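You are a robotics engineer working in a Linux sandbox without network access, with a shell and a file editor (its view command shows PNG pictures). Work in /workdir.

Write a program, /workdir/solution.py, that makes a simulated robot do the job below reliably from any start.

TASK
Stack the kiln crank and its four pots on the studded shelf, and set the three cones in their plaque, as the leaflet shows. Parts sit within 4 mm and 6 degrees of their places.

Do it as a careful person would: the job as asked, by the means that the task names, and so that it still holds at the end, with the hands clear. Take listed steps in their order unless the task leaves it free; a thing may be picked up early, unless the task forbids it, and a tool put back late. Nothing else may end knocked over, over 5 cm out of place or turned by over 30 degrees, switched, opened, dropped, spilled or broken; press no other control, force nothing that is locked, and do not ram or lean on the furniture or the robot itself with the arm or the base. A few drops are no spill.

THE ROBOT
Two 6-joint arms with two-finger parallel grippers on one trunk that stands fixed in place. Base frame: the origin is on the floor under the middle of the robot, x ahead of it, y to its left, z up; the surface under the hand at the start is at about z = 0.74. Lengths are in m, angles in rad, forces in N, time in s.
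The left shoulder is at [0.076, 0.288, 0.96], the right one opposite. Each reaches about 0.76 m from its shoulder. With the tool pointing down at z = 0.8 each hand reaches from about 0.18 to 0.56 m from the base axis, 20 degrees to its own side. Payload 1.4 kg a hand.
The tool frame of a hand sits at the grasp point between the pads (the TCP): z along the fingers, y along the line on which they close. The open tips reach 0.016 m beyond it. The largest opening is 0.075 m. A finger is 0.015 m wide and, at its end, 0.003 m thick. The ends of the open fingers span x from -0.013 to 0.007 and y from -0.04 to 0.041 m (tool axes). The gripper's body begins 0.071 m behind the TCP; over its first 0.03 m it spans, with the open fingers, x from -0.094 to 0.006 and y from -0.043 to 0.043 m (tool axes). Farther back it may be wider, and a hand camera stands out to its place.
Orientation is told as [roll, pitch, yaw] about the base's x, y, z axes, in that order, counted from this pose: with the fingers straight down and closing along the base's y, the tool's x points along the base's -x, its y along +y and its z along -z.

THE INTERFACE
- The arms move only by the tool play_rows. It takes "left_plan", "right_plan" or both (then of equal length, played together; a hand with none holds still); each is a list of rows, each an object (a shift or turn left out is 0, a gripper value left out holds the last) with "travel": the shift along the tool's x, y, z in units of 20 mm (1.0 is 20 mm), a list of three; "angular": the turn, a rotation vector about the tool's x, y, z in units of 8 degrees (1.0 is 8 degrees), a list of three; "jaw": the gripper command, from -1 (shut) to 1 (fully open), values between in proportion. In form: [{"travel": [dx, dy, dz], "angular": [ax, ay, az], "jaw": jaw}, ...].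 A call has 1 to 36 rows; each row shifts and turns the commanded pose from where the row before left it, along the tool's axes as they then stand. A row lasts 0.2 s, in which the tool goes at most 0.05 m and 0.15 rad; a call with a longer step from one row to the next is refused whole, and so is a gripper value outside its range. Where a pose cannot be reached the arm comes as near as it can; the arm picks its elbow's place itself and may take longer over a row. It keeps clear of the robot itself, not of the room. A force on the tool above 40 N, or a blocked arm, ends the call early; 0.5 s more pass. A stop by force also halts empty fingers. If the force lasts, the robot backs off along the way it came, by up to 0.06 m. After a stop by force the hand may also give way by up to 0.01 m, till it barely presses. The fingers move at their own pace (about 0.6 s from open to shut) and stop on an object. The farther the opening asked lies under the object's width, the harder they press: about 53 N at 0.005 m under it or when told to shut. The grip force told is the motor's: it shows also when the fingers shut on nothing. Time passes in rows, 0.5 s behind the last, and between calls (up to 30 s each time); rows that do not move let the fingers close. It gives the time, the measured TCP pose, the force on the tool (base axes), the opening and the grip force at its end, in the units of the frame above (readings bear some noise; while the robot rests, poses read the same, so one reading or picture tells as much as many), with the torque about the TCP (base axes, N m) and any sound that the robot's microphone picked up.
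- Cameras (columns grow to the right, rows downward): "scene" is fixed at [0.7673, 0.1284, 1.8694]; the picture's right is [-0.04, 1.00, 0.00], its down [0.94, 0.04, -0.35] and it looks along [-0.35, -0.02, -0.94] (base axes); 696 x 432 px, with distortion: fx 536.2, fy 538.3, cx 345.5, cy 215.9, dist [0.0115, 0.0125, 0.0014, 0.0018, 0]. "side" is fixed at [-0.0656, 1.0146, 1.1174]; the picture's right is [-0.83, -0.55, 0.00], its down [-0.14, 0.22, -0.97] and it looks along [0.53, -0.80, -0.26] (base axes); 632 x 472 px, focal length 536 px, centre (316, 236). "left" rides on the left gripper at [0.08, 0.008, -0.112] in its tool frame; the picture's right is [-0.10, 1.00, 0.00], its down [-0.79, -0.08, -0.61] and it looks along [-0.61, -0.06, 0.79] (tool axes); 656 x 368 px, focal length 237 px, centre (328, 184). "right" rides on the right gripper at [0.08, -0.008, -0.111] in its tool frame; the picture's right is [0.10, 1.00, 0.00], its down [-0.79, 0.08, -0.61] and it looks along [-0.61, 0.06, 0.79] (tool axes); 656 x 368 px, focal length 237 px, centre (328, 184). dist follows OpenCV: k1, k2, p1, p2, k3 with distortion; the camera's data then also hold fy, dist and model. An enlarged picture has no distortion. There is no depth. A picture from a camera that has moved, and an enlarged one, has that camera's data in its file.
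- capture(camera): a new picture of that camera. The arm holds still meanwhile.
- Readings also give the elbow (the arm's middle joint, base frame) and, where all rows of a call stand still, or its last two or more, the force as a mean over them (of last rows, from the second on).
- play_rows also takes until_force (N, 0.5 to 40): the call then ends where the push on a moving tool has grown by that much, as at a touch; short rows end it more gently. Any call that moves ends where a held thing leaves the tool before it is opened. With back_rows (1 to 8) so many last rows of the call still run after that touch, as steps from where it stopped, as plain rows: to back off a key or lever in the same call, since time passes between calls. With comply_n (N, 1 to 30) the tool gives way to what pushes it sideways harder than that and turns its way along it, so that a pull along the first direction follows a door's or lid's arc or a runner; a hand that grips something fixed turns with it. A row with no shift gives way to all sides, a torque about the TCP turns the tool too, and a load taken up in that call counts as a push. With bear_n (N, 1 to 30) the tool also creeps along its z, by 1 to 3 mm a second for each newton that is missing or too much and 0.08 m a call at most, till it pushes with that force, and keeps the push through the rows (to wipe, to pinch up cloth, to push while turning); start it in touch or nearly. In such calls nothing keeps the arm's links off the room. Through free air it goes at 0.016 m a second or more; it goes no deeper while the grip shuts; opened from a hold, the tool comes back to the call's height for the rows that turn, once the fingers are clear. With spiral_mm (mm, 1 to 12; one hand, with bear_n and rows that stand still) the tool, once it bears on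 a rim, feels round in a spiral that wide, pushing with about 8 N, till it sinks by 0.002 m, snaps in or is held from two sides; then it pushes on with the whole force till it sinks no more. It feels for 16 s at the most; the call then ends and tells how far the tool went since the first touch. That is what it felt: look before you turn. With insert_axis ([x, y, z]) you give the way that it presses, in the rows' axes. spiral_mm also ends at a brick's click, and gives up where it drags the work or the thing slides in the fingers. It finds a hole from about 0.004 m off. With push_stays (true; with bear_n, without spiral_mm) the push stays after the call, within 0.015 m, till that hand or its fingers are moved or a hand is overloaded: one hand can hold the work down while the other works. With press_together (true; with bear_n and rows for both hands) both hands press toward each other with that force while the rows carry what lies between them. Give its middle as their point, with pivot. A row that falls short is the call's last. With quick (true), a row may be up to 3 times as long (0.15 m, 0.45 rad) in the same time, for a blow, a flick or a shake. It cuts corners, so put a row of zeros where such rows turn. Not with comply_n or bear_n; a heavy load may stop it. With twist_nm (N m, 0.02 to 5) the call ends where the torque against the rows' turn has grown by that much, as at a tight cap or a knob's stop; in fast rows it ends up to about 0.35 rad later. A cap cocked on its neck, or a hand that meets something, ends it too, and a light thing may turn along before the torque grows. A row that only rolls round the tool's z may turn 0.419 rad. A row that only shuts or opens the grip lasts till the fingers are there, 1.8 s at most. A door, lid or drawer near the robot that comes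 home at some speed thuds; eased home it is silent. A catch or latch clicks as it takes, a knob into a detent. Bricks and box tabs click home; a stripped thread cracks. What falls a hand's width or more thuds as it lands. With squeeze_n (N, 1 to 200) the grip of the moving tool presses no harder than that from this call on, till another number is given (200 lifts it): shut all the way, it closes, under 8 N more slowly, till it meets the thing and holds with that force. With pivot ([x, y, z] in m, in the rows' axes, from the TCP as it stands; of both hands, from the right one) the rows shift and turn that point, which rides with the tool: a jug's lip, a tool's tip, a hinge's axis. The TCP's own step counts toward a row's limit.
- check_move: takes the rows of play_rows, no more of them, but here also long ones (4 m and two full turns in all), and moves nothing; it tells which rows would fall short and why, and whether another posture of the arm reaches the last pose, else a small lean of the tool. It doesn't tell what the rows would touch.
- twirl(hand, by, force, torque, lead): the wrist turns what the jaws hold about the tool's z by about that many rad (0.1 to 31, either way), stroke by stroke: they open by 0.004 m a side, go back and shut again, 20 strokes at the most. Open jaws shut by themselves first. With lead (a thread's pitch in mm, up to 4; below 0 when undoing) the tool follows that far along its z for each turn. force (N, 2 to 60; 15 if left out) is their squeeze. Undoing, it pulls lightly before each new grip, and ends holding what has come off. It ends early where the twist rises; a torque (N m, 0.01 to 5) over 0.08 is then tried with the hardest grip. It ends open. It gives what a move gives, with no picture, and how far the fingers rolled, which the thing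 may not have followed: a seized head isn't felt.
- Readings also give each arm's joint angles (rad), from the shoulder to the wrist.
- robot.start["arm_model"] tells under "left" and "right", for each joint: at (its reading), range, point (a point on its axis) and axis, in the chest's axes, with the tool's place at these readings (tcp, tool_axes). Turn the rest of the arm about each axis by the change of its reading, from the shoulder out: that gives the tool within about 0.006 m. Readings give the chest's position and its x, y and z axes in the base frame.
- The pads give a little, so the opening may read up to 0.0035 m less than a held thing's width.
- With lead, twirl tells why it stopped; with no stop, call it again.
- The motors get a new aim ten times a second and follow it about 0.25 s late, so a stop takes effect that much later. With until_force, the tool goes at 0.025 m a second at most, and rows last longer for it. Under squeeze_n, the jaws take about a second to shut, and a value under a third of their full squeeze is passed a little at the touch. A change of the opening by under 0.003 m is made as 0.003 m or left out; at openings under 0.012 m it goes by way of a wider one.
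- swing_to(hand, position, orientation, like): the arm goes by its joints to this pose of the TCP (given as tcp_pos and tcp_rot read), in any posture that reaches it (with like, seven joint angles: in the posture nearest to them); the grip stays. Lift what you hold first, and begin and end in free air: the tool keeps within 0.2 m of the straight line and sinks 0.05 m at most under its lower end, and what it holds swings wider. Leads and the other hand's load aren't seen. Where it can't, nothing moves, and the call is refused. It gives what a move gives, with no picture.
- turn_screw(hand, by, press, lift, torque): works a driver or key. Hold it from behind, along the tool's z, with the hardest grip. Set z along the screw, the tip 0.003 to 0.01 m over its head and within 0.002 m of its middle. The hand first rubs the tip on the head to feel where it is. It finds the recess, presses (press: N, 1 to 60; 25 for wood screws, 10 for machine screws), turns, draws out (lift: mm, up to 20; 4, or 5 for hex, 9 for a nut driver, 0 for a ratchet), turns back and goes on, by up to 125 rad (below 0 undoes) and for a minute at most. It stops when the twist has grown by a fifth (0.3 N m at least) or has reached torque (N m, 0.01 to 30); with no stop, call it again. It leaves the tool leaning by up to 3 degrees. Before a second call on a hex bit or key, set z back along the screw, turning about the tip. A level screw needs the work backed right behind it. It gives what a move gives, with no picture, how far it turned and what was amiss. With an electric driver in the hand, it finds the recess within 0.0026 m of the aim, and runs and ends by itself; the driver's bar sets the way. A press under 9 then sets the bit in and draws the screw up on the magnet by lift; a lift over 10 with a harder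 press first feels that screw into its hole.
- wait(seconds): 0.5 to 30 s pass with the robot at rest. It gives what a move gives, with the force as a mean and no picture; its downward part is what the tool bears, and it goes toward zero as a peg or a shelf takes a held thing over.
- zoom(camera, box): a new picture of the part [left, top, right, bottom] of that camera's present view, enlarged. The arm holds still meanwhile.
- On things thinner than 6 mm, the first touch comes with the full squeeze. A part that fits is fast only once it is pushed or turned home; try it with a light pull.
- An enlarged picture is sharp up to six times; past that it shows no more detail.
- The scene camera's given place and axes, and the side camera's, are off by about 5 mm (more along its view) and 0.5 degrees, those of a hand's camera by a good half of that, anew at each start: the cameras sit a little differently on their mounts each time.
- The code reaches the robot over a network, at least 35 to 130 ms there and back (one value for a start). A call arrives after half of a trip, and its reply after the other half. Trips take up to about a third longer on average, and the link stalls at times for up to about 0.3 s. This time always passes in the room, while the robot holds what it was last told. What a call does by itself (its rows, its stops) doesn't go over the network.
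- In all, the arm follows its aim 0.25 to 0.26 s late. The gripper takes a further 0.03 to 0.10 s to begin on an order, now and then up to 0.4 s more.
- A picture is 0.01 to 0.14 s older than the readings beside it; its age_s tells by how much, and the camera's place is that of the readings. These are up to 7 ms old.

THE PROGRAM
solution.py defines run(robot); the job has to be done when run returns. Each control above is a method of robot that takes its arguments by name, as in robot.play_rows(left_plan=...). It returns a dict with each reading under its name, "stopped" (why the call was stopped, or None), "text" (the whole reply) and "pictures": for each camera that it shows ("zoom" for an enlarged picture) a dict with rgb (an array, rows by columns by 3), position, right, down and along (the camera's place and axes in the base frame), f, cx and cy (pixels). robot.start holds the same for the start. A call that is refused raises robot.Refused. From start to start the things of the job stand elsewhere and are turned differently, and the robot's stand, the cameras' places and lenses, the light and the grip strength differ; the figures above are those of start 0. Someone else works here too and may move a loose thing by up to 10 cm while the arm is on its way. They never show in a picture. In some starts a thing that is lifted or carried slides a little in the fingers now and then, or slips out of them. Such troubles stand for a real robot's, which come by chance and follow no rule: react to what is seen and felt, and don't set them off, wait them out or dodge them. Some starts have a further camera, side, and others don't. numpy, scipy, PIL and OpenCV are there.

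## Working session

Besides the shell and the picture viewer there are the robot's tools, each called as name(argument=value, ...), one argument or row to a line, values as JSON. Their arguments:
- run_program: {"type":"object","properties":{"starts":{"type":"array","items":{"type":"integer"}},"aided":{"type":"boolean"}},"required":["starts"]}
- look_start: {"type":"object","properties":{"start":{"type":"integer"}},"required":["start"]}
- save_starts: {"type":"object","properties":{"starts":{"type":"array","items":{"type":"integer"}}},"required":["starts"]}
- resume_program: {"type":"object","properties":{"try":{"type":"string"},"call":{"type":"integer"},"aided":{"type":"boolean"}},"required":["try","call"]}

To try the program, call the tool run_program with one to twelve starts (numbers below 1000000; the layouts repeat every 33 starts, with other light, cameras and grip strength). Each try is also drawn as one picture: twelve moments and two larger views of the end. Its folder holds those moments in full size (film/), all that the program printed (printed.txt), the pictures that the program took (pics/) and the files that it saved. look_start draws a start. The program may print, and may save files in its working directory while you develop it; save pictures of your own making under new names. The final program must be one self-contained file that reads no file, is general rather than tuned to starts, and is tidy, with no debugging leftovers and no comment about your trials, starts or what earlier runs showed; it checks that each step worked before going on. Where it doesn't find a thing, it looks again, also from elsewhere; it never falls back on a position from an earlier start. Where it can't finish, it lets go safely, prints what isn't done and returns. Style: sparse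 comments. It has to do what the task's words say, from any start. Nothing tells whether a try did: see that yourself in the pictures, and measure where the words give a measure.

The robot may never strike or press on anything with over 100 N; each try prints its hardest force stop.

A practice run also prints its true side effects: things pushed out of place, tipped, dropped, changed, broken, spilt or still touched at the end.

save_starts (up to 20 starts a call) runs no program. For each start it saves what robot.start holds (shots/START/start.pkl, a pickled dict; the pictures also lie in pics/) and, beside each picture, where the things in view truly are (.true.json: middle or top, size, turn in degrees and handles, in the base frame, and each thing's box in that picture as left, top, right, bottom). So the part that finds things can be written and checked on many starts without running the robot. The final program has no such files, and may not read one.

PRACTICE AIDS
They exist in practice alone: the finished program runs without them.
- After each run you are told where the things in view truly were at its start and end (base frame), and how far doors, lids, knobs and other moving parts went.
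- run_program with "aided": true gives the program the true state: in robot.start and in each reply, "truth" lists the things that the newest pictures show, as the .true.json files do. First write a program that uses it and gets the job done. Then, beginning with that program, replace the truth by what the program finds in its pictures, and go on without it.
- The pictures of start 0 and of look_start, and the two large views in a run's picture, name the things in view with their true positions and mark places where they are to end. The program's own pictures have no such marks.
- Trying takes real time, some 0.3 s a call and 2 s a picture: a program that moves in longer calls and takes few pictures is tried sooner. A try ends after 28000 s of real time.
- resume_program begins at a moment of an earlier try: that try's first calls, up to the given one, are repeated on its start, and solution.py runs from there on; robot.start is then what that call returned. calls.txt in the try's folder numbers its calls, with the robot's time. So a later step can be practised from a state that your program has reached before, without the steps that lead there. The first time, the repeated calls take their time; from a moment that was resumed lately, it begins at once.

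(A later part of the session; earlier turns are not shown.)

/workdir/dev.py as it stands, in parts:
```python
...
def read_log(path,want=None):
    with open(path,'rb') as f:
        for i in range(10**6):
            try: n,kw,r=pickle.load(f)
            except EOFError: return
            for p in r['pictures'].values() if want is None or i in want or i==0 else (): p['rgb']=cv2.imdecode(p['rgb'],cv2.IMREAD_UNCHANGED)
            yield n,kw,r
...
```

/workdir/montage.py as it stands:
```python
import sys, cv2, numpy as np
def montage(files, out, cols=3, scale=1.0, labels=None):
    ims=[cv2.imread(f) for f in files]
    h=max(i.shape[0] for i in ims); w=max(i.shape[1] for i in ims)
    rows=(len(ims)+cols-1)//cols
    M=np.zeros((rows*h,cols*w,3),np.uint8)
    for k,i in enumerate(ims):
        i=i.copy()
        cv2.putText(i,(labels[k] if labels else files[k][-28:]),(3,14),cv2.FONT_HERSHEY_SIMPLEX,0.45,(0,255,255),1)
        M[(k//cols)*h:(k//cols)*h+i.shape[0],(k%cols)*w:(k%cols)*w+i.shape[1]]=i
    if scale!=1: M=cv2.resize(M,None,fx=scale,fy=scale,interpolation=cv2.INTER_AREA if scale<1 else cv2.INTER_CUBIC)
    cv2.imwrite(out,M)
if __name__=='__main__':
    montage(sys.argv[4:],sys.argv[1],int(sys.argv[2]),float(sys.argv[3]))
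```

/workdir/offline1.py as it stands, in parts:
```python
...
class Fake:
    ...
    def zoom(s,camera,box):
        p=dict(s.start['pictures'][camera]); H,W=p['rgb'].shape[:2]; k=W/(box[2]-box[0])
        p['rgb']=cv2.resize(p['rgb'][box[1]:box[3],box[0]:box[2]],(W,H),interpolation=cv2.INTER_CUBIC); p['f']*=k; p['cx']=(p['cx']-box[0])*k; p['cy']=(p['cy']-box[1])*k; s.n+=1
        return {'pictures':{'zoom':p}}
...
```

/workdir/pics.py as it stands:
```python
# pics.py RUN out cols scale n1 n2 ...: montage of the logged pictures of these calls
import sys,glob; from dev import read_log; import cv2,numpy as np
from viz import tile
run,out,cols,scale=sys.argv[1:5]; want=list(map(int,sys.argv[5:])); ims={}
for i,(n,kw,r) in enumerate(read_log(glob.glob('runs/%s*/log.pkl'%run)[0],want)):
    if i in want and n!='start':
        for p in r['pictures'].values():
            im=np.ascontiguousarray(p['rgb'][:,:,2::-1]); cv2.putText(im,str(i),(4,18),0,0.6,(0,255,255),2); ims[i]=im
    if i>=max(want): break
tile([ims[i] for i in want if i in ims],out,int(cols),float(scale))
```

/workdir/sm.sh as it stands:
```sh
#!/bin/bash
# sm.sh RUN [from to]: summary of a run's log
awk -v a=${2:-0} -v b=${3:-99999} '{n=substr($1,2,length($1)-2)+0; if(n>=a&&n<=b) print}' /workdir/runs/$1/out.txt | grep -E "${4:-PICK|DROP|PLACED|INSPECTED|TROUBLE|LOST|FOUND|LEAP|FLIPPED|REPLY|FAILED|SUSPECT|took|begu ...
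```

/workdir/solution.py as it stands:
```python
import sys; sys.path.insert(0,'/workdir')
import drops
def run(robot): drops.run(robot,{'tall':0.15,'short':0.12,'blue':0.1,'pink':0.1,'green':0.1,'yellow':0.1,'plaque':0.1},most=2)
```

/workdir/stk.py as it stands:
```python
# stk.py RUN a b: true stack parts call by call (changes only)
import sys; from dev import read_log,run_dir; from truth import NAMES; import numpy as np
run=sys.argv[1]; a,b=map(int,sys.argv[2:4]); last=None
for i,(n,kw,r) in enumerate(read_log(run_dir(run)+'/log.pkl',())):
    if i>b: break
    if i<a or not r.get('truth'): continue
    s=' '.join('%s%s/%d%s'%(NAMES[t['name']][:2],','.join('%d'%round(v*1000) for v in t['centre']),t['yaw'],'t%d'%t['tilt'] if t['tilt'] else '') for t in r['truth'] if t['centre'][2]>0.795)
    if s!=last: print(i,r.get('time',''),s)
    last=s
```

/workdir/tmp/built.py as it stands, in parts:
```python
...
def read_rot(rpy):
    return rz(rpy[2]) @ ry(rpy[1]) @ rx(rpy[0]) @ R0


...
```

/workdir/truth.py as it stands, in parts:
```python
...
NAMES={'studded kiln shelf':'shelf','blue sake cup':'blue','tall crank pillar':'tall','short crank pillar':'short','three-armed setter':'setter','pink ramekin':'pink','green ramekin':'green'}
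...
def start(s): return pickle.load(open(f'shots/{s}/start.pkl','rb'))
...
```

View /workdir/runs/030_start29/film.png

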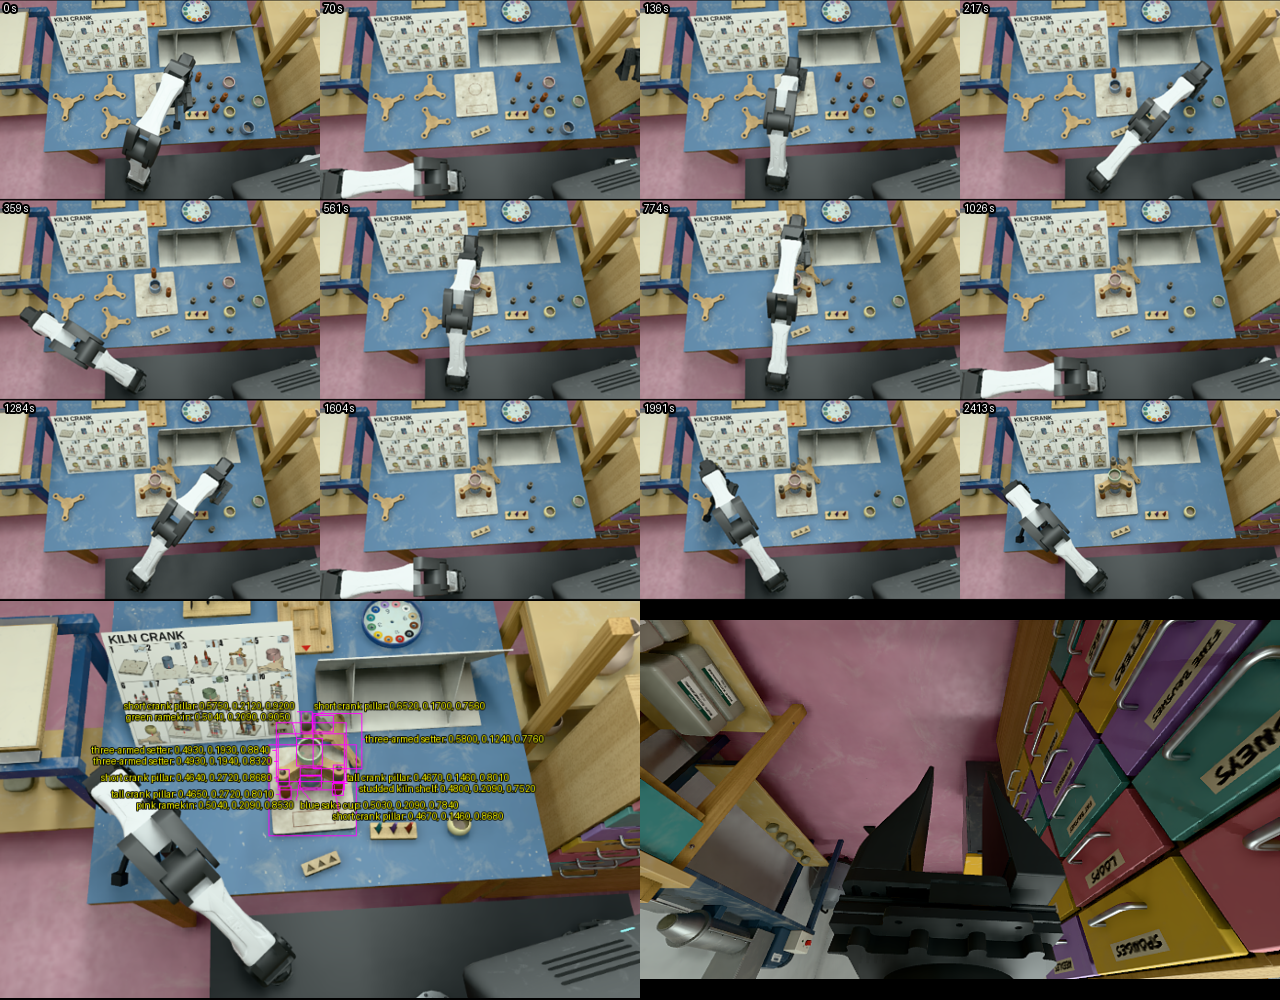

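```bash
cd /workdir && ./sm.sh 030_start29 408 441 "." | cut -c1-200; python stk.py 030_start29 425 440
```

```text
[408] shift miss [-0.3 -0.1 -0.3] [0.3 2. -1.1] F [2.5 0. -1.5]
[410] look l [0. 0.2 0.1 0.3 -0.1 -0.2] 0.79/2577 short [-0.5 0.2 0. 0. 0. 0. ] 0.73/499 3s
[410] PLACED short [0. 0.7 0. ] vs shelf [-62.6 -35.6 98. ] yaw 0.0 t=660
[410] PICK setter left [338.9 417.5 740. ] -> [493.6 206.4 878. ] tilt 28 pt [0. 44. 6.] cost 1.0+0.0
[414] look l [-0.2 -0.3 -0.2 0.4 1.3 -0. ] 0.92/1646 setter [0.3 0.7 0. 0. 0. 2. ] 0.96/926 2s
[415] shift miss [-0.4 -0.3 -0.7] [-2.5 -0.6 -3. ] F [-0.2 0.4 0.7]
[415] settle [-0.4 -0.3 -0.7] in 0
[416] shift miss [0.1 -0.4 -0.1] [3.6 1.3 -1.5] F [-0.5 -0.8 0.6]
[418] look l [-0.1 -0.6 -0. 0.9 0.3 -0.3] 0.90/1859 setter [-0.3 -0.4 0. 0. 0. -2.2] 0.93/1306 2s
[419] shift miss [0. -0.3 0.6] [0.4 4. -4.2] F [1.3 1. -1. ]
[419] settle [0. -0.3 0.6] in 1
[420] grip 21.4 45.2
[421] shift miss [-0.4 -0.4 -0.1] [-2.2 2.6 -0.5] F [-0.1 0.1 -2.8]
[423] look l [-0.3 0.1 -0.3 -0.6 -0.5 -1.2] 0.74/2067 setter [0.3 0.2 -0.1 -7.7 0.2 -0.9] 0.66/1270 2s
[426] look l [0.4 0.8 -0. 0.9 0.9 0.2] 0.71/1873 setter [0.3 -0.2 -0. -4.4 1. 2.5] 0.65/1268 2s
[427] shift miss [-0.3 -0.1 -1.3] [1.7 3.4 -5. ] F [-5.1 1.3 -2.5]
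[429] look l [0.2 0. 0.2 -0.1 -0.1 0. ] 0.69/1862 setter [0.3 -0.2 -0. -4.4 1. 2.6] 0.65/1267 3s
[430] shift miss [0.9 -0.3 0.5] [-1. -1.5 -1.2] F [-0.8 0.1 -1.2]
[430] settle [0.9 -0.3 0.4] in 1
[431] shift miss [-0.2 -0. -0.5] [0.3 0.4 -0.2] F [0.6 0.3 -0.8]
[432] shift miss [0. -0.1 -1.4] [0.8 2.5 -0.1] F [0.2 0.6 -0.7]
[433] shift miss [0.1 -0.1 -1.4] [0.7 1.9 -0.1] F [-0.2 -0.2 -0.2]
[434] shift miss [-0.3 -0.1 -2.1] [0.5 0.9 -0.1] F [0. 0.6 2.7]
[435] release at [494.2 206.6 878. ] force [0.1 0.4 2.2]
[436] REPLY None ['heard:thud']
[436] jump [0.3 -0.7 0.5]
[437] shift miss [1. 0.8 1.3] [3.8 -9.3 1.8] F [-2.4 0.5 -1.1]
[438] LEAP pink [4.5 -1.4 0. ] [0. 0. 0.] 0.32->0.93/21
[439] look FAILED left
[441] look FAILED left
[441] TROUBLE the left camera does not show what was expected
425  ta573,212,801/-152 ta465,271,801/119 ta467,147,801/73 se492,195,918/152 pi502,210,853/-125 sh573,212,868/109 se493,194,832/151 sh465,272,868/107 sh467,148,868/-103
427 704.8 ta573,212,801/-152 ta465,271,801/119 ta467,147,801/73 se494,194,914/152 pi502,210,853/-125 sh573,212,868/109 se493,194,832/151 sh465,272,868/107 sh467,148,868/-103
430 706.9 ta573,212,801/-152 ta465,271,801/119 ta467,147,801/73 se493,195,906/151 pi502,210,853/-125 sh573,212,868/109 se493,194,832/151 sh465,272,868/107 sh467,148,868/-103
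431 708.4 ta573,212,801/-152 ta465,271,801/119 ta467,147,801/73 se493,194,895/151 pi502,210,853/-125 sh573,212,868/109 se493,194,832/151 sh465,272,868/107 sh467,148,868/-103
432 709.9 ta573,212,801/-152 ta465,271,801/119 ta467,147,801/73 se493,194,885/151 pi502,210,853/-125 sh573,212,868/109 se493,194,832/151 sh465,272,868/107 sh467,148,868/-103
433 710.9 ta573,212,801/-152 ta465,271,801/119 ta467,147,801/73 se493,194,884/151 pi502,210,853/-125 sh573,212,868/109 se493,194,832/151 sh465,272,868/107 sh467,148,868/-103
434 712.0 ta573,212,801/-152 ta465,271,801/119 ta467,147,801/73 se494,194,884/151 pi502,210,853/-125 sh573,212,868/109 se493,194,832/151 sh465,272,868/107 sh467,148,868/-103
436 715.1 ta575,213,801/-158t2 ta472,282,803/129t16 ta464,158,803/85t14 se500,174,874/173t12 pi512,218,856/-135t2 sh571,217,871/110t11 se495,209,835/142t2
437 716.6 ta574,211,801/-158 ta465,272,801/125 ta467,146,801/93 pi506,207,853/-131 se493,194,832/150
```

```bash
cd /workdir && cat stk.py rat2.py
```

```text
# stk.py RUN a b: true stack parts call by call (changes only)
import sys; from dev import read_log,run_dir; from truth import NAMES; import numpy as np
run=sys.argv[1]; a,b=map(int,sys.argv[2:4]); last=None
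for i,(n,kw,r) in enumerate(read_log(run_dir(run)+'/log.pkl',())):
    if i>b: break
    if i<a or not r.get('truth'): continue
    s=' '.join('%s%s/%d%s'%(NAMES[t['name']][:2],','.join('%d'%round(v*1000) for v in t['centre']),t['yaw'],'t%d'%t['tilt'] if t['tilt'] else '') for t in r['truth'] if t['centre'][2]>0.795)
    if s!=last: print(i,r.get('time',''),s)
    last=s
# rattle events (spins of seated pillars between calls) by step and phase
import sys,re,glob,numpy as np; from dev import read_log; from truth import NAMES
for d in [d for a in sys.argv[1:] for d in sorted(glob.glob('runs/%s*'%a))]:
    picks=[(int(m[1]),m[2]) for m in (re.match(r'\[(\d+)\] PICK (\w+)',l) for l in open(d+'/out.txt')) if m]
    seen=[]; out=[]; prev=None; tl=[]
    for i,(n,kw,r) in enumerate(read_log(d+'/log.pkl',())):
        T=r.get('truth') or []; doing=([k for c,k in picks if c<i] or [''])[-1]; spin=[0,0,0]; pot=0; tilt=''
        h='left' if 'left_plan' in kw else 'right'
        rel=n=='play_rows' and kw.get('squeeze_n')==200 and prev and prev[h+'_finger_force']>5
        for t in T:
            k=NAMES.get(t['name']); c=np.array(t['centre'])*1000
            lv=[j for j,z in enumerate((801,868,920) if k in('tall','short') else (853,905) if k in('pink','green') else ()) if abs(c[2]-z)<4]
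            if not lv: continue
            s=next((s for s in seen if s[3]==k and np.linalg.norm(s[0]-c)<(8 if k in('tall','short') else 30)),None)
            if s is None: seen.append([c,t['yaw'],i,k,t['tilt'],i]); continue
            if i-s[2]<=1 and i-s[5]>8:
                if k in('tall','short'): spin[lv[0]]+=abs((t['yaw']-s[1]+180)%360-180); tilt+='%d'%min(s[4],9)
                else: pot+=np.linalg.norm((c-s[0])[:2])
            s[:3]=c,t['yaw'],i; s[4]=t['tilt']
        top=max([t['centre'][2] for t in T if NAMES.get(t['name'])=='setter'] or [0])
        if rel and doing=='setter' and top>0.87: tl.append('%d:%s'%(top*1000,tilt))
        if sum(spin)>8 or pot>1.5: out.append('%d %s%s %d/%d/%d p%d'%(i,doing,'-REL' if rel else '',*spin,pot))
        if n=='play_rows': prev=r
    print(d[5:],' '.join(tl),'|','; '.join(out[:6]))
```

```bash
cd /workdir && python rat2.py 024 025 026 027 028 030 2>&1 | cut -c1-220
```

```text
024_start11 884:000000 936:000000000 | 
024_start12 884:000000 936:000000000 | 224 pink 0/0/0 p2
024_start14 884:000000 936:000000000 | 
024_start15 884:000000 936:000000000 | 
024_start16 885:000110 884:000000 | 349 setter-REL 27/124/0 p8; 350 setter 47/0/0 p0; 351 setter 29/0/0 p3; 490 pink 0/0/0 p2
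024_start17 884:000000 936:000000000 | 
024_start18 884:000000 936:000000000 | 
024_start20 884:000000 936:000000000 | 
024_start21 884:000000 936:000000000 | 
024_start22 884:000000 936:000000000 | 
025_start16  | 51  5/11/0 p2; 52 -REL 15/53/0 p2; 73 -REL 18/90/0 p6; 74  18/146/0 p18; 123  0/12/0 p4; 209  15/33/0 p3
Traceback (most recent call last):
  File "/workdir/rat2.py", line 4, in <module>
    picks=[(int(m[1]),m[2]) for m in (re.match(r'\[(\d+)\] PICK (\w+)',l) for l in open(d+'/out.txt')) if m]
                                                                                   ~~~~^^^^^^^^^^^^^^
FileNotFoundError: [Errno 2] No such file or directory: 'runs/026_start23/out.txt'
```

```bash
cd /workdir && cat exp7.py | head -70; python - <<'E'
from dev import read_log
for i,(n,kw,r) in enumerate(read_log('runs/030_start29/log.pkl',())):
    if 431<=i<=437: print(i,n,{k:(len(v) if isinstance(v,list) else v) for k,v in kw.items()},r.get('time'),r.get('left_tcp_pos'),r.get('left_tcp_rot'),r.get('left_force'),r.get('left_wrist_torque'),r.get('left_width'))
    if i>437: break
E
```

```text
import sys; sys.path.insert(0,'/workdir')
import exp6; from exp6 import *
def act(v,arm,robot,over,rng):
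    body=arm.held; p0,R0=over(0); at=lambda d,h:(p0+np.r_[d,h],R0); seat=p0+R0@arm.load[0]
    sink=lambda d,h:arm.shift(*at(d,h),pace=0.15,gain=0)
    def tell(tag):
        S=state(robot); top=max((s for s in S if s[0]=='setter'),key=lambda s:s[1][2])
        return '%s e%s t%s'%(tag,mm(body.p-seat),tilts(S))+(' true%s/%d'%(top[1].round().astype(int),top[3]) if v['name'][0]=='s' else '')
    d=np.array(v.get('d',(0,0)),float)/1000
    sink(d,0)
    for depth in (0.001,0.002):
        if body.p[2]-seat[2]>0.0009: sink(d,-depth)
    if v['name']=='sweeplift':
        for k in (0,1):
            for x in (0,1,2,3,1,0,-1,-2,-3,-1,0): sink(np.eye(2)[k]*x/1000,0.004); say('EXP',tell('lift %d %g'%(k,x)))
        sink(d,0)
    arm.bearing=False; sink(d,-0.002); note=tell('down')
    if v['name']=='sweep':
        for k in (0,1):
            for x in (0,0.7,1.4,2.1,1.4,0.7,0,-0.7,-1.4,-2.1,-1.4,-0.7,0,0.7,0): sink(np.eye(2)[k]*x/1000,-0.002); say('EXP',tell('touch %d %g'%(k,x)))
    for _ in range(4):
        miss=(body.p-seat)[:2]
        if np.hypot(*miss)<0.0007: break
        d=d-0.8*miss; sink(d,-0.002); note+=' > '+tell('')
    arm.pause(1); return note+' > '+tell('rest')
def run(robot):
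    plan=[dict(name='sweep',off=0),dict(name='sweeplift',off=0)]+[dict(name='nudge',off=0,d=(1.4*math.cos(a),1.4*math.sin(a))) for a in np.arange(20)*2.4]
    exp6.run(robot,('028_start30',379),plan,act=act)
431 play_rows {'left_plan': 4} 708.4 [0.5398, 0.2094, 0.9091] [-0.007, -0.503, 0.005] [0.6, 0.3, -0.8] [-0.01, -0.04, 0.02] 0.0214
432 play_rows {'left_plan': 4} 709.9 [0.5397, 0.2093, 0.899] [-0.007, -0.504, 0.005] [0.2, 0.6, -0.7] [0.01, -0.03, 0.0] 0.0214
433 play_rows {'left_plan': 2} 710.9 [0.5396, 0.2094, 0.8979] [-0.007, -0.504, 0.005] [-0.2, -0.2, -0.2] [0.04, 0.06, 0.04] 0.0214
434 play_rows {'left_plan': 2} 712.0 [0.54, 0.2096, 0.8976] [-0.007, -0.503, 0.005] [0.0, 0.6, 2.7] [0.0, 0.05, 0.01] 0.0214
435 wait {'seconds': 1} 713.6 [0.54, 0.2096, 0.8978] [-0.007, -0.503, 0.005] [-0.3, 0.1, 3.1] [0.04, 0.0, 0.0] 0.0214
436 play_rows {'left_plan': 1, 'squeeze_n': 200} 715.1 [0.5404, 0.2086, 0.8985] [-0.012, -0.504, 0.011] [0.2, -0.8, -0.1] [0.02, -0.04, 0.01] 0.0314
437 play_rows {'left_plan': 4} 716.6 [0.5391, 0.2083, 0.9294] [-0.017, -0.496, 0.012] [-2.4, 0.5, -1.1] [-0.01, -0.03, 0.03] 0.0314
```

```bash
cd /workdir && cat exp6.py; cat mk.sh; grep -n "PEG\b\|PLATE\b" src/shapes.py | head; ls runs/030_start29/snap | head -40; cat runs/030_start29/calls.txt | sed -n 428,440p | cut -c1-250
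```

```text
# repeated set-downs of a setter, watched through the live truth
import sys; sys.path.insert(0,'/workdir')
import dev; from dev import *
from truth import NAMES
def state(robot):
    return [(NAMES[t['name']],np.array(t['centre'])*1000,t['yaw'],t['tilt']) for t in robot.truth]
def change(A,B):
    ta=sh=pot=0
    for (k,c,y,t),(k2,c2,y2,t2) in zip(A,B):
        if c[2]<780: continue
        dy=abs((y2-y+180)%360-180)
        if k=='tall': ta+=dy
        if k=='short': sh+=dy
        if k in('pink','green'): pot+=np.linalg.norm(c2-c)
    return int(ta),int(sh),round(pot)
def tilts(S): return ''.join('%d'%min(t,9) for k,c,y,t in S if k=='short' and c[2]>800)
def trials(job,arm,robot,plan,seed,act):
    rng=np.random.default_rng(seed); body=arm.held; goal=[g for g,p in job.steps() if p is None][0]
    R=rz(body.yaw-wrap(body.yaw-goal.yaw,2*math.pi/3)); z0=goal.p[2]*1000+6
    robot.capture(camera='scene')
    top=lambda S:max((s for s in S if s[0]=='setter'),key=lambda s:s[1][2])
    home=None
    for n,v in enumerate(plan):
        off=np.r_[rng.normal(0,v.get('off',0.0004),2),0]
        over=lambda h:arm.tool_for(goal.p+off+h*UP,R)
        S0=state(robot); arm.bearing=True
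        arm.shift(*over(0.009),gain=0.45); arm.settle(*over(0.009),0.001,0.0015,arm.load[0],tries=2); S1=state(robot)
        note=act(v,arm,robot,over,rng)
        S2=state(robot); p0=arm.tool()[0]; e=body.p-goal.p; F=arm.force
        v.get('open',lambda arm,robot:arm.grip(0.031))(arm,robot); arm.bearing=False
        S3=state(robot); jump=arm.tool()[0]-p0
        if v.get('pics'):
            n0=robot.n; cs=[]
            for k in range(v['pics']): Sa=state(robot); robot.capture(camera=arm.hand); cs.append(change(Sa,state(robot)))
            pickle.dump((n0,arm.hand,arm.eye(),arm.tool(),arm.width,[(b.kind,b.p.copy(),b.R.copy(),b is body) for b in job.room.bodies],cs,change(S2,S3)),open('watch.pkl','ab')); S3=state(robot); note='%s %s'%(n0,cs)
        c=change(S2,S3); bad=c[0]>4 or c[2]>2; more=''
        if bad:
            for k in range(4):
                Sa=state(robot)
                if v.get('catch',True) and k==0: arm.grip(0,20)
                else: robot.wait(seconds=0.5)
                more+=' %s'%(change(Sa,state(robot)),)
        say('EXP',n,v['name'],'RATTLE' if bad else '','e',mm(e),'z %d t%d'%(top(S2)[1][2]-z0,top(S2)[3]),'pil',tilts(S2),'snap',(top(S3)[1]-top(S2)[1]).round().astype(int),'jump',mm(jump),'Fz',F[2],'lift',change(S0,S1),'down',change(S1,S2),'open',c,more,note or '')
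        S=state(robot)
        if abs(top(S)[1][2]-z0)>3 or sum(k=='short' and c[2]>800 for k,c,y,t in S)%3: say('EXPLODED'); break
        if arm.width>0.025:
            arm.settle(*arm.tool_for(goal.p,R),0.001,0.0015,tries=2); arm.grip(0,10)
        arm.grip(0,45); c=change(S,state(robot))
        if c[0]>4 or c[2]>2: say('EXP grip RATTLE',c)
        body.p,body.R=goal.p.copy(),R.copy(); at=arm.load; arm.hold(body); arm.load=(arm.load[0]*[1,0,1]+at[0]*[0,1,0],at[1]); arm.carry()
    raise End()
def basic(v,arm,robot,over,rng):
    d=v['d']
    arm.shift(*over(max(d,0)),pace=0.15,gain=0)
    if v.get('unload',d<=0): arm.bearing=False; arm.shift(*over(d),pace=0.15,gain=0)
def run(robot,resume,plan,seed=0,act=basic,level=0.878):
    box={}; dev.LIMIT[0]=10**5
    if not hasattr(Arm,'shift0'): Arm.shift0=Arm.shift; Job.place0=Job.place
    def shift(arm,p,R,pace=0.4,**k):
        if pace==0.15 and not box.get('on') and arm.held is not None and arm.held.kind=='setter' and 0<arm.held.p[2]-level<0.04:
            box['on']=1; trials(box['job'],arm,dev.ROBOT,plan,seed,act)
        return Arm.shift0(arm,p,R,pace,**k)
    Arm.shift=shift
    def place(job,*a): box['job']=job; return Job.place0(job,*a)
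    Job.place=place
    dev.main(robot,resume=resume)
#!/bin/bash
# mk.sh [RUN CALL]: dev stub
if [ -n "$1" ]; then R=",resume=('$1',$2)"; fi
printf "import sys; sys.path.insert(0,'/workdir')\nimport dev\ndef run(robot): dev.main(robot$R)\n" > /workdir/solution.py
7:PLATE, SHELF_TOP, PEG = 0.012, 0.016, 0.0201
162:def make_pillar(body, r=0.0124, peg=0.0055, tip=0.003, z1=0.016, z2=PEG):
192:def make_setter(top=PLATE, hub=0.0309, half=0.0111, eye=0.0154, hole=0.0067, ring=RING):
0026.pkl
0041.pkl
0054.pkl
0069.pkl
0087.pkl
0100.pkl
0114.pkl
0128.pkl
0133.pkl
0150.pkl
0175.pkl
0191.pkl
0205.pkl
0220.pkl
0234.pkl
0251.pkl
0267.pkl
0280.pkl
0303.pkl
0316.pkl
0331.pkl
0346.pkl
0363.pkl
0379.pkl
0395.pkl
0410.pkl
0423.pkl
0443.pkl
0465.pkl
0498.pkl
0506.pkl
0549.pkl
0588.pkl
0617.pkl
0653.pkl
0686.pkl
0716.pkl
0766.pkl
0779.pkl
0792.pkl
428 704.9 s capture
429 705.3 s zoom
430 706.9 s play_rows
431 708.4 s play_rows
432 709.9 s play_rows
433 710.9 s play_rows
434 712.0 s play_rows
435 713.6 s wait
436 715.1 s play_rows
437 716.6 s play_rows
438 716.8 s capture
439 718.0 s zoom
440 719.0 s capture
```

```bash
cd /workdir && cat > exp8.py <<'E'
# release variants from a moment of an earlier try
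import sys; sys.path.insert(0,'/workdir')
from truth import NAMES
import numpy as np, cv2
def tell(tag,r,h='left'):
    T=r.get('truth') or []
    s=' '.join('%s%s/%d%s'%(NAMES[t['name']][:2],','.join('%d'%round(v*1000) for v in t['centre']),t['yaw'],'t%d'%t['tilt'] if t['tilt'] else '') for t in T if t['centre'][2]>0.795)
    print(tag,r.get('time'),r.get(h+'_tcp_pos'),r.get(h+'_tcp_rot'),r.get(h+'_force'),r.get(h+'_width'),r.get(h+'_finger_force'),r.get('heard',''),'|',s,file=open('exp.txt','a'))
def jaw(robot,w,sq=200,h='left'):
    return robot.play_rows(**{h+'_plan':[{'jaw':max(-1,2*w/0.075-1)}]},squeeze_n=sq)
def run(robot,steps):
    tell('start',robot.start)
    for s in steps:
        if s[0]=='jaw': tell(s,jaw(robot,*s[1:]))
        elif s[0]=='wait': tell(s,robot.wait(seconds=s[1]))
        elif s[0]=='pic': r=robot.zoom(camera=s[1],box=s[2]) if len(s)>2 else robot.capture(camera=s[1]); tell(s,r)
        elif s[0]=='move':
            from kin import read_rot
            R=read_rot(robot.start['left_tcp_rot']); d=np.array(s[1])/1000@R/0.02
            tell(s,robot.play_rows(left_plan=[{'travel':(d/2).tolist()}]*2))
E
cat > ex8.sh <<'E'
#!/bin/bash
printf "import sys; sys.path.insert(0,'/workdir'); sys.path.insert(0,'/workdir/src')\nimport exp8\ndef run(robot): exp8.run(robot,$1)\n" > /workdir/solution.py
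E
chmod +x ex8.sh; python - <<'E'
from dev import read_log
for i,(n,kw,r) in enumerate(read_log('runs/030_start29/log.pkl',())):
    if i in(429,436): print(i,n,kw)
    if i==0: print(r['pictures'].keys())
    if i>437: break
E
./ex8.sh "[('jaw',0.031),('wait',0.5),('wait',0.5)]"; python pics.py 030_start29 tmp/a.png 2 1.5 428 429
```

```text
dict_keys(['scene', 'right', 'left', 'side'])
429 zoom {'camera': 'left', 'box': [102, 0, 512, 230]}
436 play_rows {'left_plan': [{'jaw': -0.17333333333333334}], 'squeeze_n': 200}
```

resume_program(
  try="030_start29",
  call=435,
  aided=true,
)

```text
start 29: the program ran to its end; ended at 717 s after 3 calls; force stops 0; side effects: crank setter is still touched; picture: runs/031_start29/film.png
truly, at the start (base frame, m): studded kiln shelf middle [0.48, 0.209, 0.752], turned -89.0 degrees; blue sake cup middle [0.276, -0.202, 0.768], turned -180.0 degrees; tall crank pillar middle [0.545, -0.006, 0.785], turned -169.0 degrees; tall crank pillar middle [0.431, -0.117, 0.785], turned -127.0 degrees; tall crank pillar middle [0.379, -0.07, 0.785], turned 41.0 degrees; three-armed setter middle [0.348, 0.404, 0.746], turned 179.0 degrees; pink ramekin middle [0.515, -0.157, 0.755], turned -157.0 degrees; short crank pillar middle [0.282, -0.042, 0.77], turned -157.0 degrees; short crank pillar middle [0.43, -0.067, 0.77], turned 66.0 degrees; short crank pillar middle [0.275, -0.126, 0.77], turned 61.0 degrees; three-armed setter middle [0.532, 0.434, 0.746], turned -90.0 degrees; green ramekin middle [0.407, -0.284, 0.755], turned -109.0 degrees; short crank pillar middle [0.429, 0.029, 0.77], turned 91.0 degrees; short crank pillar middle [0.428, -0.203, 0.77], turned -135.0 degrees; short crank pillar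 middle [0.503, -0.061, 0.77], turned 157.0 degrees; three-armed setter middle [0.463, 0.624, 0.746], turned -156.0 degrees
truly, at the end (base frame, m): studded kiln shelf middle [0.48, 0.209, 0.752], turned -89.0 degrees; blue sake cup middle [0.503, 0.209, 0.784], turned -133.0 degrees; tall crank pillar middle [0.575, 0.212, 0.801], turned -158.0 degrees; tall crank pillar middle [0.472, 0.282, 0.803], turned 129.0 degrees; tall crank pillar middle [0.464, 0.158, 0.803], turned 85.0 degrees; three-armed setter middle [0.499, 0.173, 0.874], turned 173.0 degrees; pink ramekin middle [0.511, 0.217, 0.856], turned -135.0 degrees; short crank pillar middle [0.282, -0.042, 0.77], turned -157.0 degrees; short crank pillar middle [0.43, -0.067, 0.77], turned 66.0 degrees; short crank pillar middle [0.57, 0.217, 0.871], turned 110.0 degrees; three-armed setter middle [0.494, 0.209, 0.835], turned 142.0 degrees; green ramekin middle [0.407, -0.284, 0.755], turned -109.0 degrees; short crank pillar middle [0.244, 0.296, 0.753], turned -2.0 degrees; short crank pillar middle [0.534, 0.044, 0.753], turned 25.0 degrees; short crank pillar middle [0.503, -0.061, 0.77], turned 157.0 degrees; three-armed setter middle [0.463, 0.624, 0.746], turned -156.0 degrees
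```

```bash
cd /workdir; cat runs/031_start29/exp.txt; ls runs/031_start29/film
```

```text
start 713.6 [0.5399, 0.2095, 0.8977] [-0.007, -0.502, 0.005] [-0.5, -0.8, 1.9] 0.0214 44.9  | ta573,212,801/-152 ta465,271,801/119 ta467,147,801/73 se494,194,884/151 pi502,210,853/-125 sh573,212,868/109 se493,194,832/151 sh465,272,868/107 sh467,148,868/-103
('jaw', 0.031) 715.1 [0.5403, 0.2087, 0.8987] [-0.012, -0.505, 0.01] [-1.2, -0.1, 0.1] 0.0314 0.4 thud | ta575,213,801/-158t2 ta472,282,803/129t16 ta464,158,803/85t14 se500,174,874/173t12 pi512,218,856/-135t2 sh571,217,871/110t11 se495,209,835/142t2
('wait', 0.5) 716.3 [0.5403, 0.2087, 0.8987] [-0.014, -0.504, 0.01] [-0.3, 0.0, 0.2] 0.0314 0.4  | ta575,212,801/-158t2 ta472,282,803/129t16 ta464,158,803/85t14 se499,174,874/173t12 pi511,217,856/-135t2 sh570,217,871/110t11 se494,209,835/142t2
('wait', 0.5) 717.4 [0.5403, 0.2086, 0.8987] [-0.014, -0.504, 0.01] [-0.1, -0.4, 1.1] 0.0314 0.3  | ta575,212,801/-158t1 ta472,282,803/129t16 ta464,158,803/85t14 se499,173,874/173t12 pi511,217,856/-135t2 sh570,217,871/110t11 se494,209,835/142t2
00_0s.png
01_37s.png
02_70s.png
03_107s.png
04_136s.png
05_173s.png
06_229s.png
07_297s.png
08_378s.png
09_477s.png
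10_592s.png
11_717s.png
```

View /workdir/tmp/a.png

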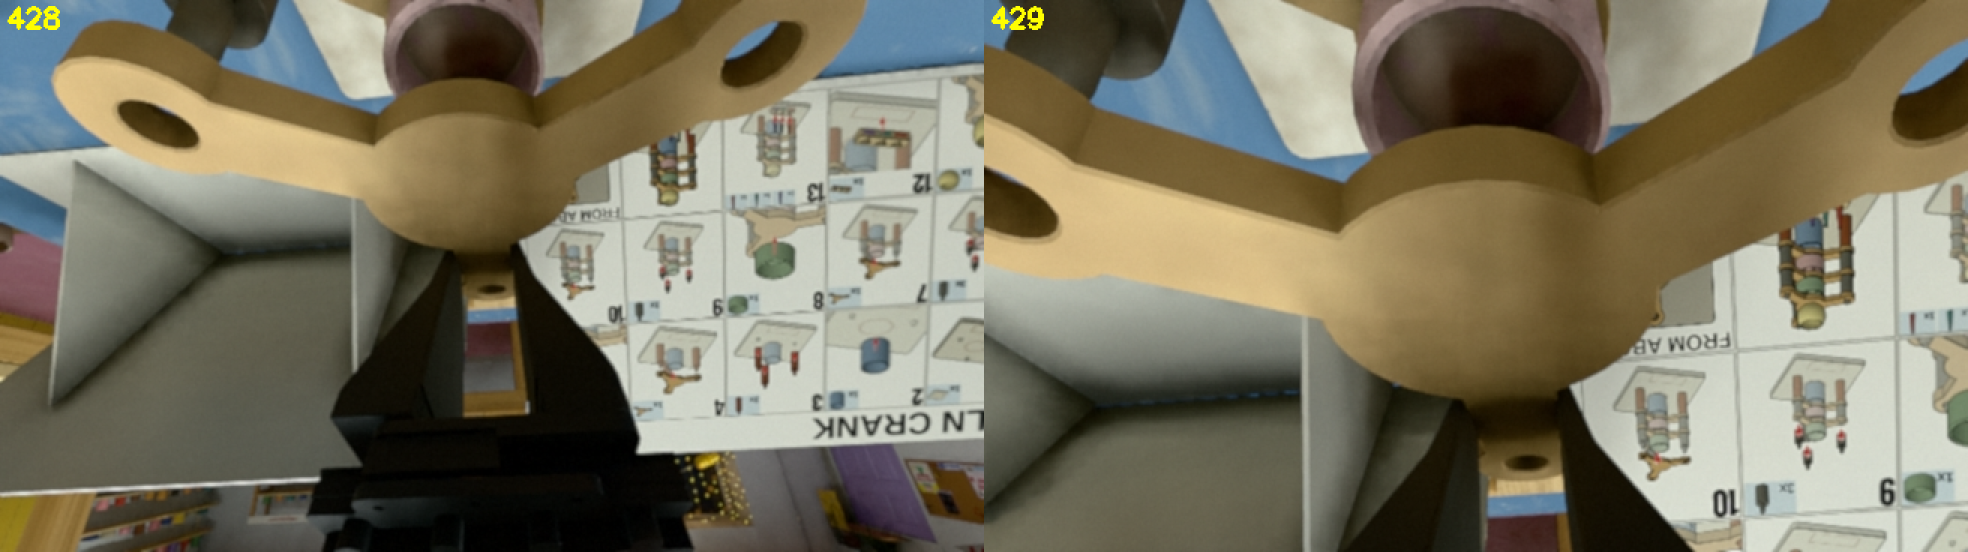

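View /workdir/runs/031_start29/film.png

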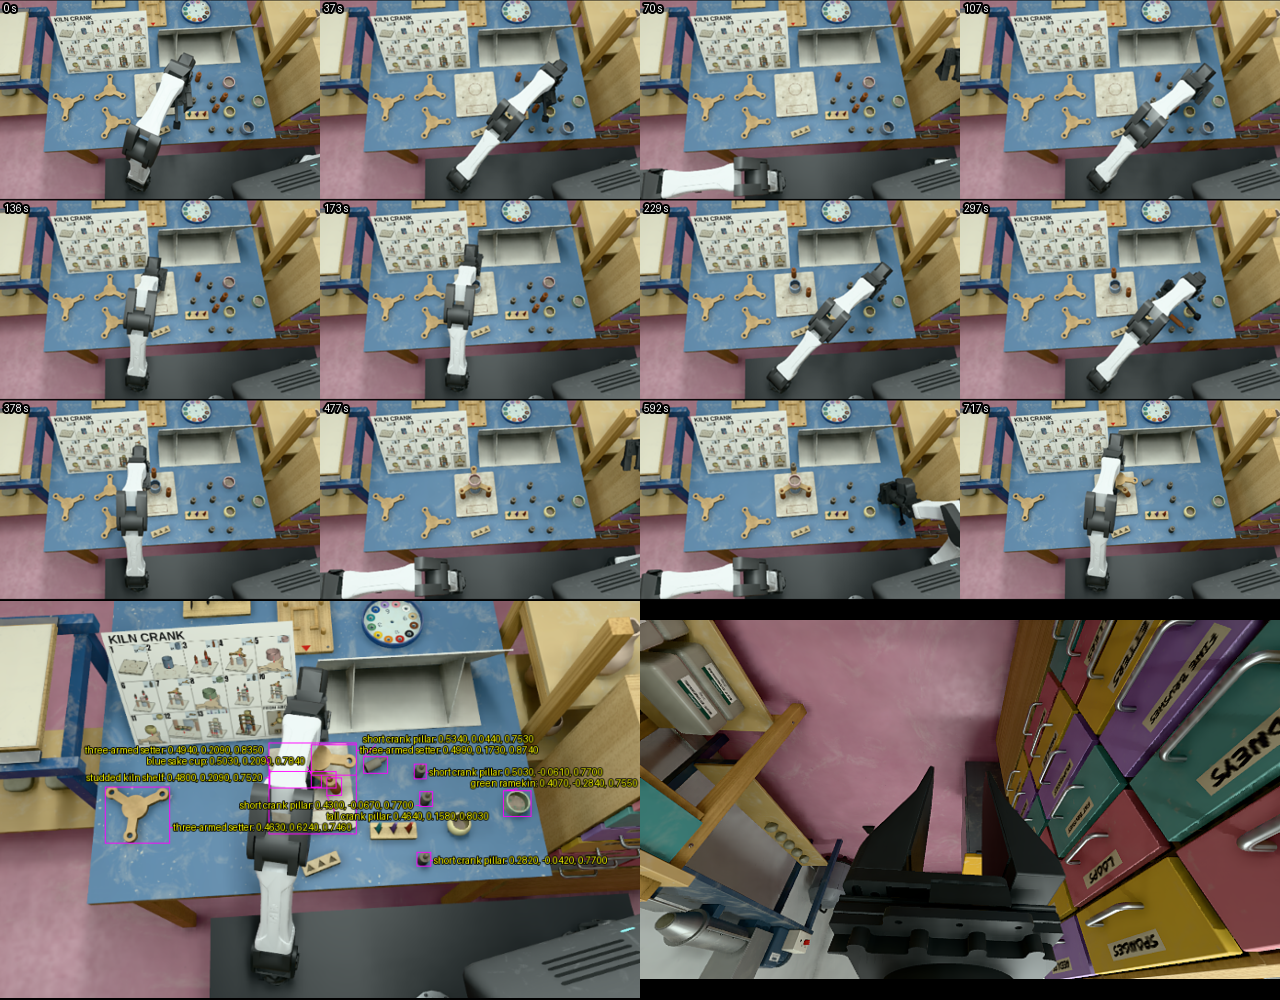

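```bash
cd /workdir && ./ex8.sh "[('pic','left'),('pic','side',[200,120,400,270]),('wait',0.5),('jaw',0.031),('wait',0.5),('wait',0.5),('pic','left')]"
```

```text
(no output)
```

resume_program(
  try="030_start29",
  call=435,
  aided=true,
)

```text
start 29: the program ran to its end; ended at 719 s after 7 calls; force stops 0; side effects: crank setter is still touched; picture: runs/032_start29/film.png
truly, at the start (base frame, m): studded kiln shelf middle [0.48, 0.209, 0.752], turned -89.0 degrees; blue sake cup middle [0.276, -0.202, 0.768], turned -180.0 degrees; tall crank pillar middle [0.545, -0.006, 0.785], turned -169.0 degrees; tall crank pillar middle [0.431, -0.117, 0.785], turned -127.0 degrees; tall crank pillar middle [0.379, -0.07, 0.785], turned 41.0 degrees; three-armed setter middle [0.348, 0.404, 0.746], turned 179.0 degrees; pink ramekin middle [0.515, -0.157, 0.755], turned -157.0 degrees; short crank pillar middle [0.282, -0.042, 0.77], turned -157.0 degrees; short crank pillar middle [0.43, -0.067, 0.77], turned 66.0 degrees; short crank pillar middle [0.275, -0.126, 0.77], turned 61.0 degrees; three-armed setter middle [0.532, 0.434, 0.746], turned -90.0 degrees; green ramekin middle [0.407, -0.284, 0.755], turned -109.0 degrees; short crank pillar middle [0.429, 0.029, 0.77], turned 91.0 degrees; short crank pillar middle [0.428, -0.203, 0.77], turned -135.0 degrees; short crank pillar middle [0.503, -0.061, 0.77], turned 157.0 degrees; three-armed setter middle [0.463, 0.624, 0.746], turned -156.0 degrees
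truly, at the end (base frame, m): studded kiln shelf middle [0.48, 0.209, 0.752], turned -89.0 degrees; blue sake cup middle [0.503, 0.209, 0.784], turned -133.0 degrees; tall crank pillar middle [0.573, 0.211, 0.801], turned 175.0 degrees; tall crank pillar middle [0.465, 0.271, 0.801], turned 115.0 degrees; tall crank pillar middle [0.466, 0.147, 0.801], turned 80.0 degrees; three-armed setter middle [0.487, 0.214, 0.878], turned 131.0 degrees; pink ramekin middle [0.503, 0.207, 0.853], turned -126.0 degrees; short crank pillar middle [0.282, -0.042, 0.77], turned -157.0 degrees; short crank pillar middle [0.43, -0.067, 0.77], turned 66.0 degrees; short crank pillar middle [0.57, 0.206, 0.87], turned 104.0 degrees; three-armed setter middle [0.493, 0.194, 0.832], turned 151.0 degrees; green ramekin middle [0.407, -0.284, 0.755], turned -109.0 degrees; short crank pillar middle [0.456, 0.22, 0.769], turned 136.0 degrees; short crank pillar middle [0.448, 0.177, 0.863], turned 160.0 degrees; short crank pillar middle [0.503, -0.061, 0.77], turned 157.0 degrees; three-armed setter middle [0.463, 0.624, 0.746], turned -156.0 degrees
```

```bash
cd /workdir; cat runs/032_start29/exp.txt; ls runs/032_start29/pics
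```

```text
start 713.6 [0.5399, 0.2095, 0.8977] [-0.007, -0.502, 0.005] [-0.5, -0.8, 1.9] 0.0214 44.9  | ta573,212,801/-152 ta465,271,801/119 ta467,147,801/73 se494,194,884/151 pi502,210,853/-125 sh573,212,868/109 se493,194,832/151 sh465,272,868/107 sh467,148,868/-103
('pic', 'left') None None None None None None  | ta573,212,801/-152 ta465,271,801/119 ta467,147,801/73 se494,194,884/151 pi502,210,853/-125 sh573,212,868/109 se493,194,832/151 sh465,272,868/107 sh467,148,868/-103
('pic', 'side', [200, 120, 400, 270]) None None None None None None  | ta573,212,801/-152 ta465,271,801/119 ta467,147,801/73 se494,194,884/151 pi502,210,853/-125 sh573,212,868/109 se493,194,832/151 sh465,272,868/107 sh467,148,868/-103
('wait', 0.5) 715.1 [0.5399, 0.2095, 0.8977] [-0.007, -0.502, 0.005] [0.3, -0.2, 2.1] 0.0214 45.3  | ta573,212,801/-152 ta465,271,801/119 ta467,147,801/73 se494,194,884/151 pi502,210,853/-125 sh573,212,868/109 se493,194,832/151 sh465,272,868/107 sh467,148,868/-103
('jaw', 0.031) 716.2 [0.5408, 0.2091, 0.8988] [-0.009, -0.506, 0.007] [0.2, 0.3, 0.0] 0.0314 0.0  | ta575,210,802/173 ta464,271,801/116t1 ta467,147,801/78 se483,193,889/154t3 pi504,205,853/-118t1 sh568,212,871/109t15 se494,194,832/152 sh452,268,875/92t6 sh462,145,869/-139t8
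('wait', 0.5) 717.3 [0.5408, 0.2094, 0.8987] [-0.007, -0.506, 0.007] [2.0, -0.2, 1.1] 0.0314 0.2  | ta573,211,801/175 ta465,271,801/115 ta466,147,801/80 se487,214,878/131t16 pi503,207,853/-126 sh570,206,870/104t10 se493,194,832/151 sh448,177,863/160t16
('wait', 0.5) 718.5 [0.5407, 0.2094, 0.8986] [-0.007, -0.506, 0.007] [0.3, 1.0, 1.2] 0.0314 0.2  | ta573,211,801/175 ta465,271,801/115 ta466,147,801/80 se487,214,878/131t16 pi503,207,853/-126 sh570,206,870/104t10 se493,194,832/151 sh448,177,863/160t16
('pic', 'left') None None None None None None  | ta573,211,801/175 ta465,271,801/115 ta466,147,801/80 se487,214,878/131t16 pi503,207,853/-126 sh570,206,870/104t10 se493,194,832/151 sh448,177,863/160t16
482_left.json
482_left.png
483_zoom.json
483_zoom.png
488_left.json
488_left.png
```

```bash
cd /workdir && python montage.py tmp/a.png 2 1.5 runs/032_start29/pics/482_left.png runs/032_start29/pics/483_zoom.png
```

```text
(no output)
```

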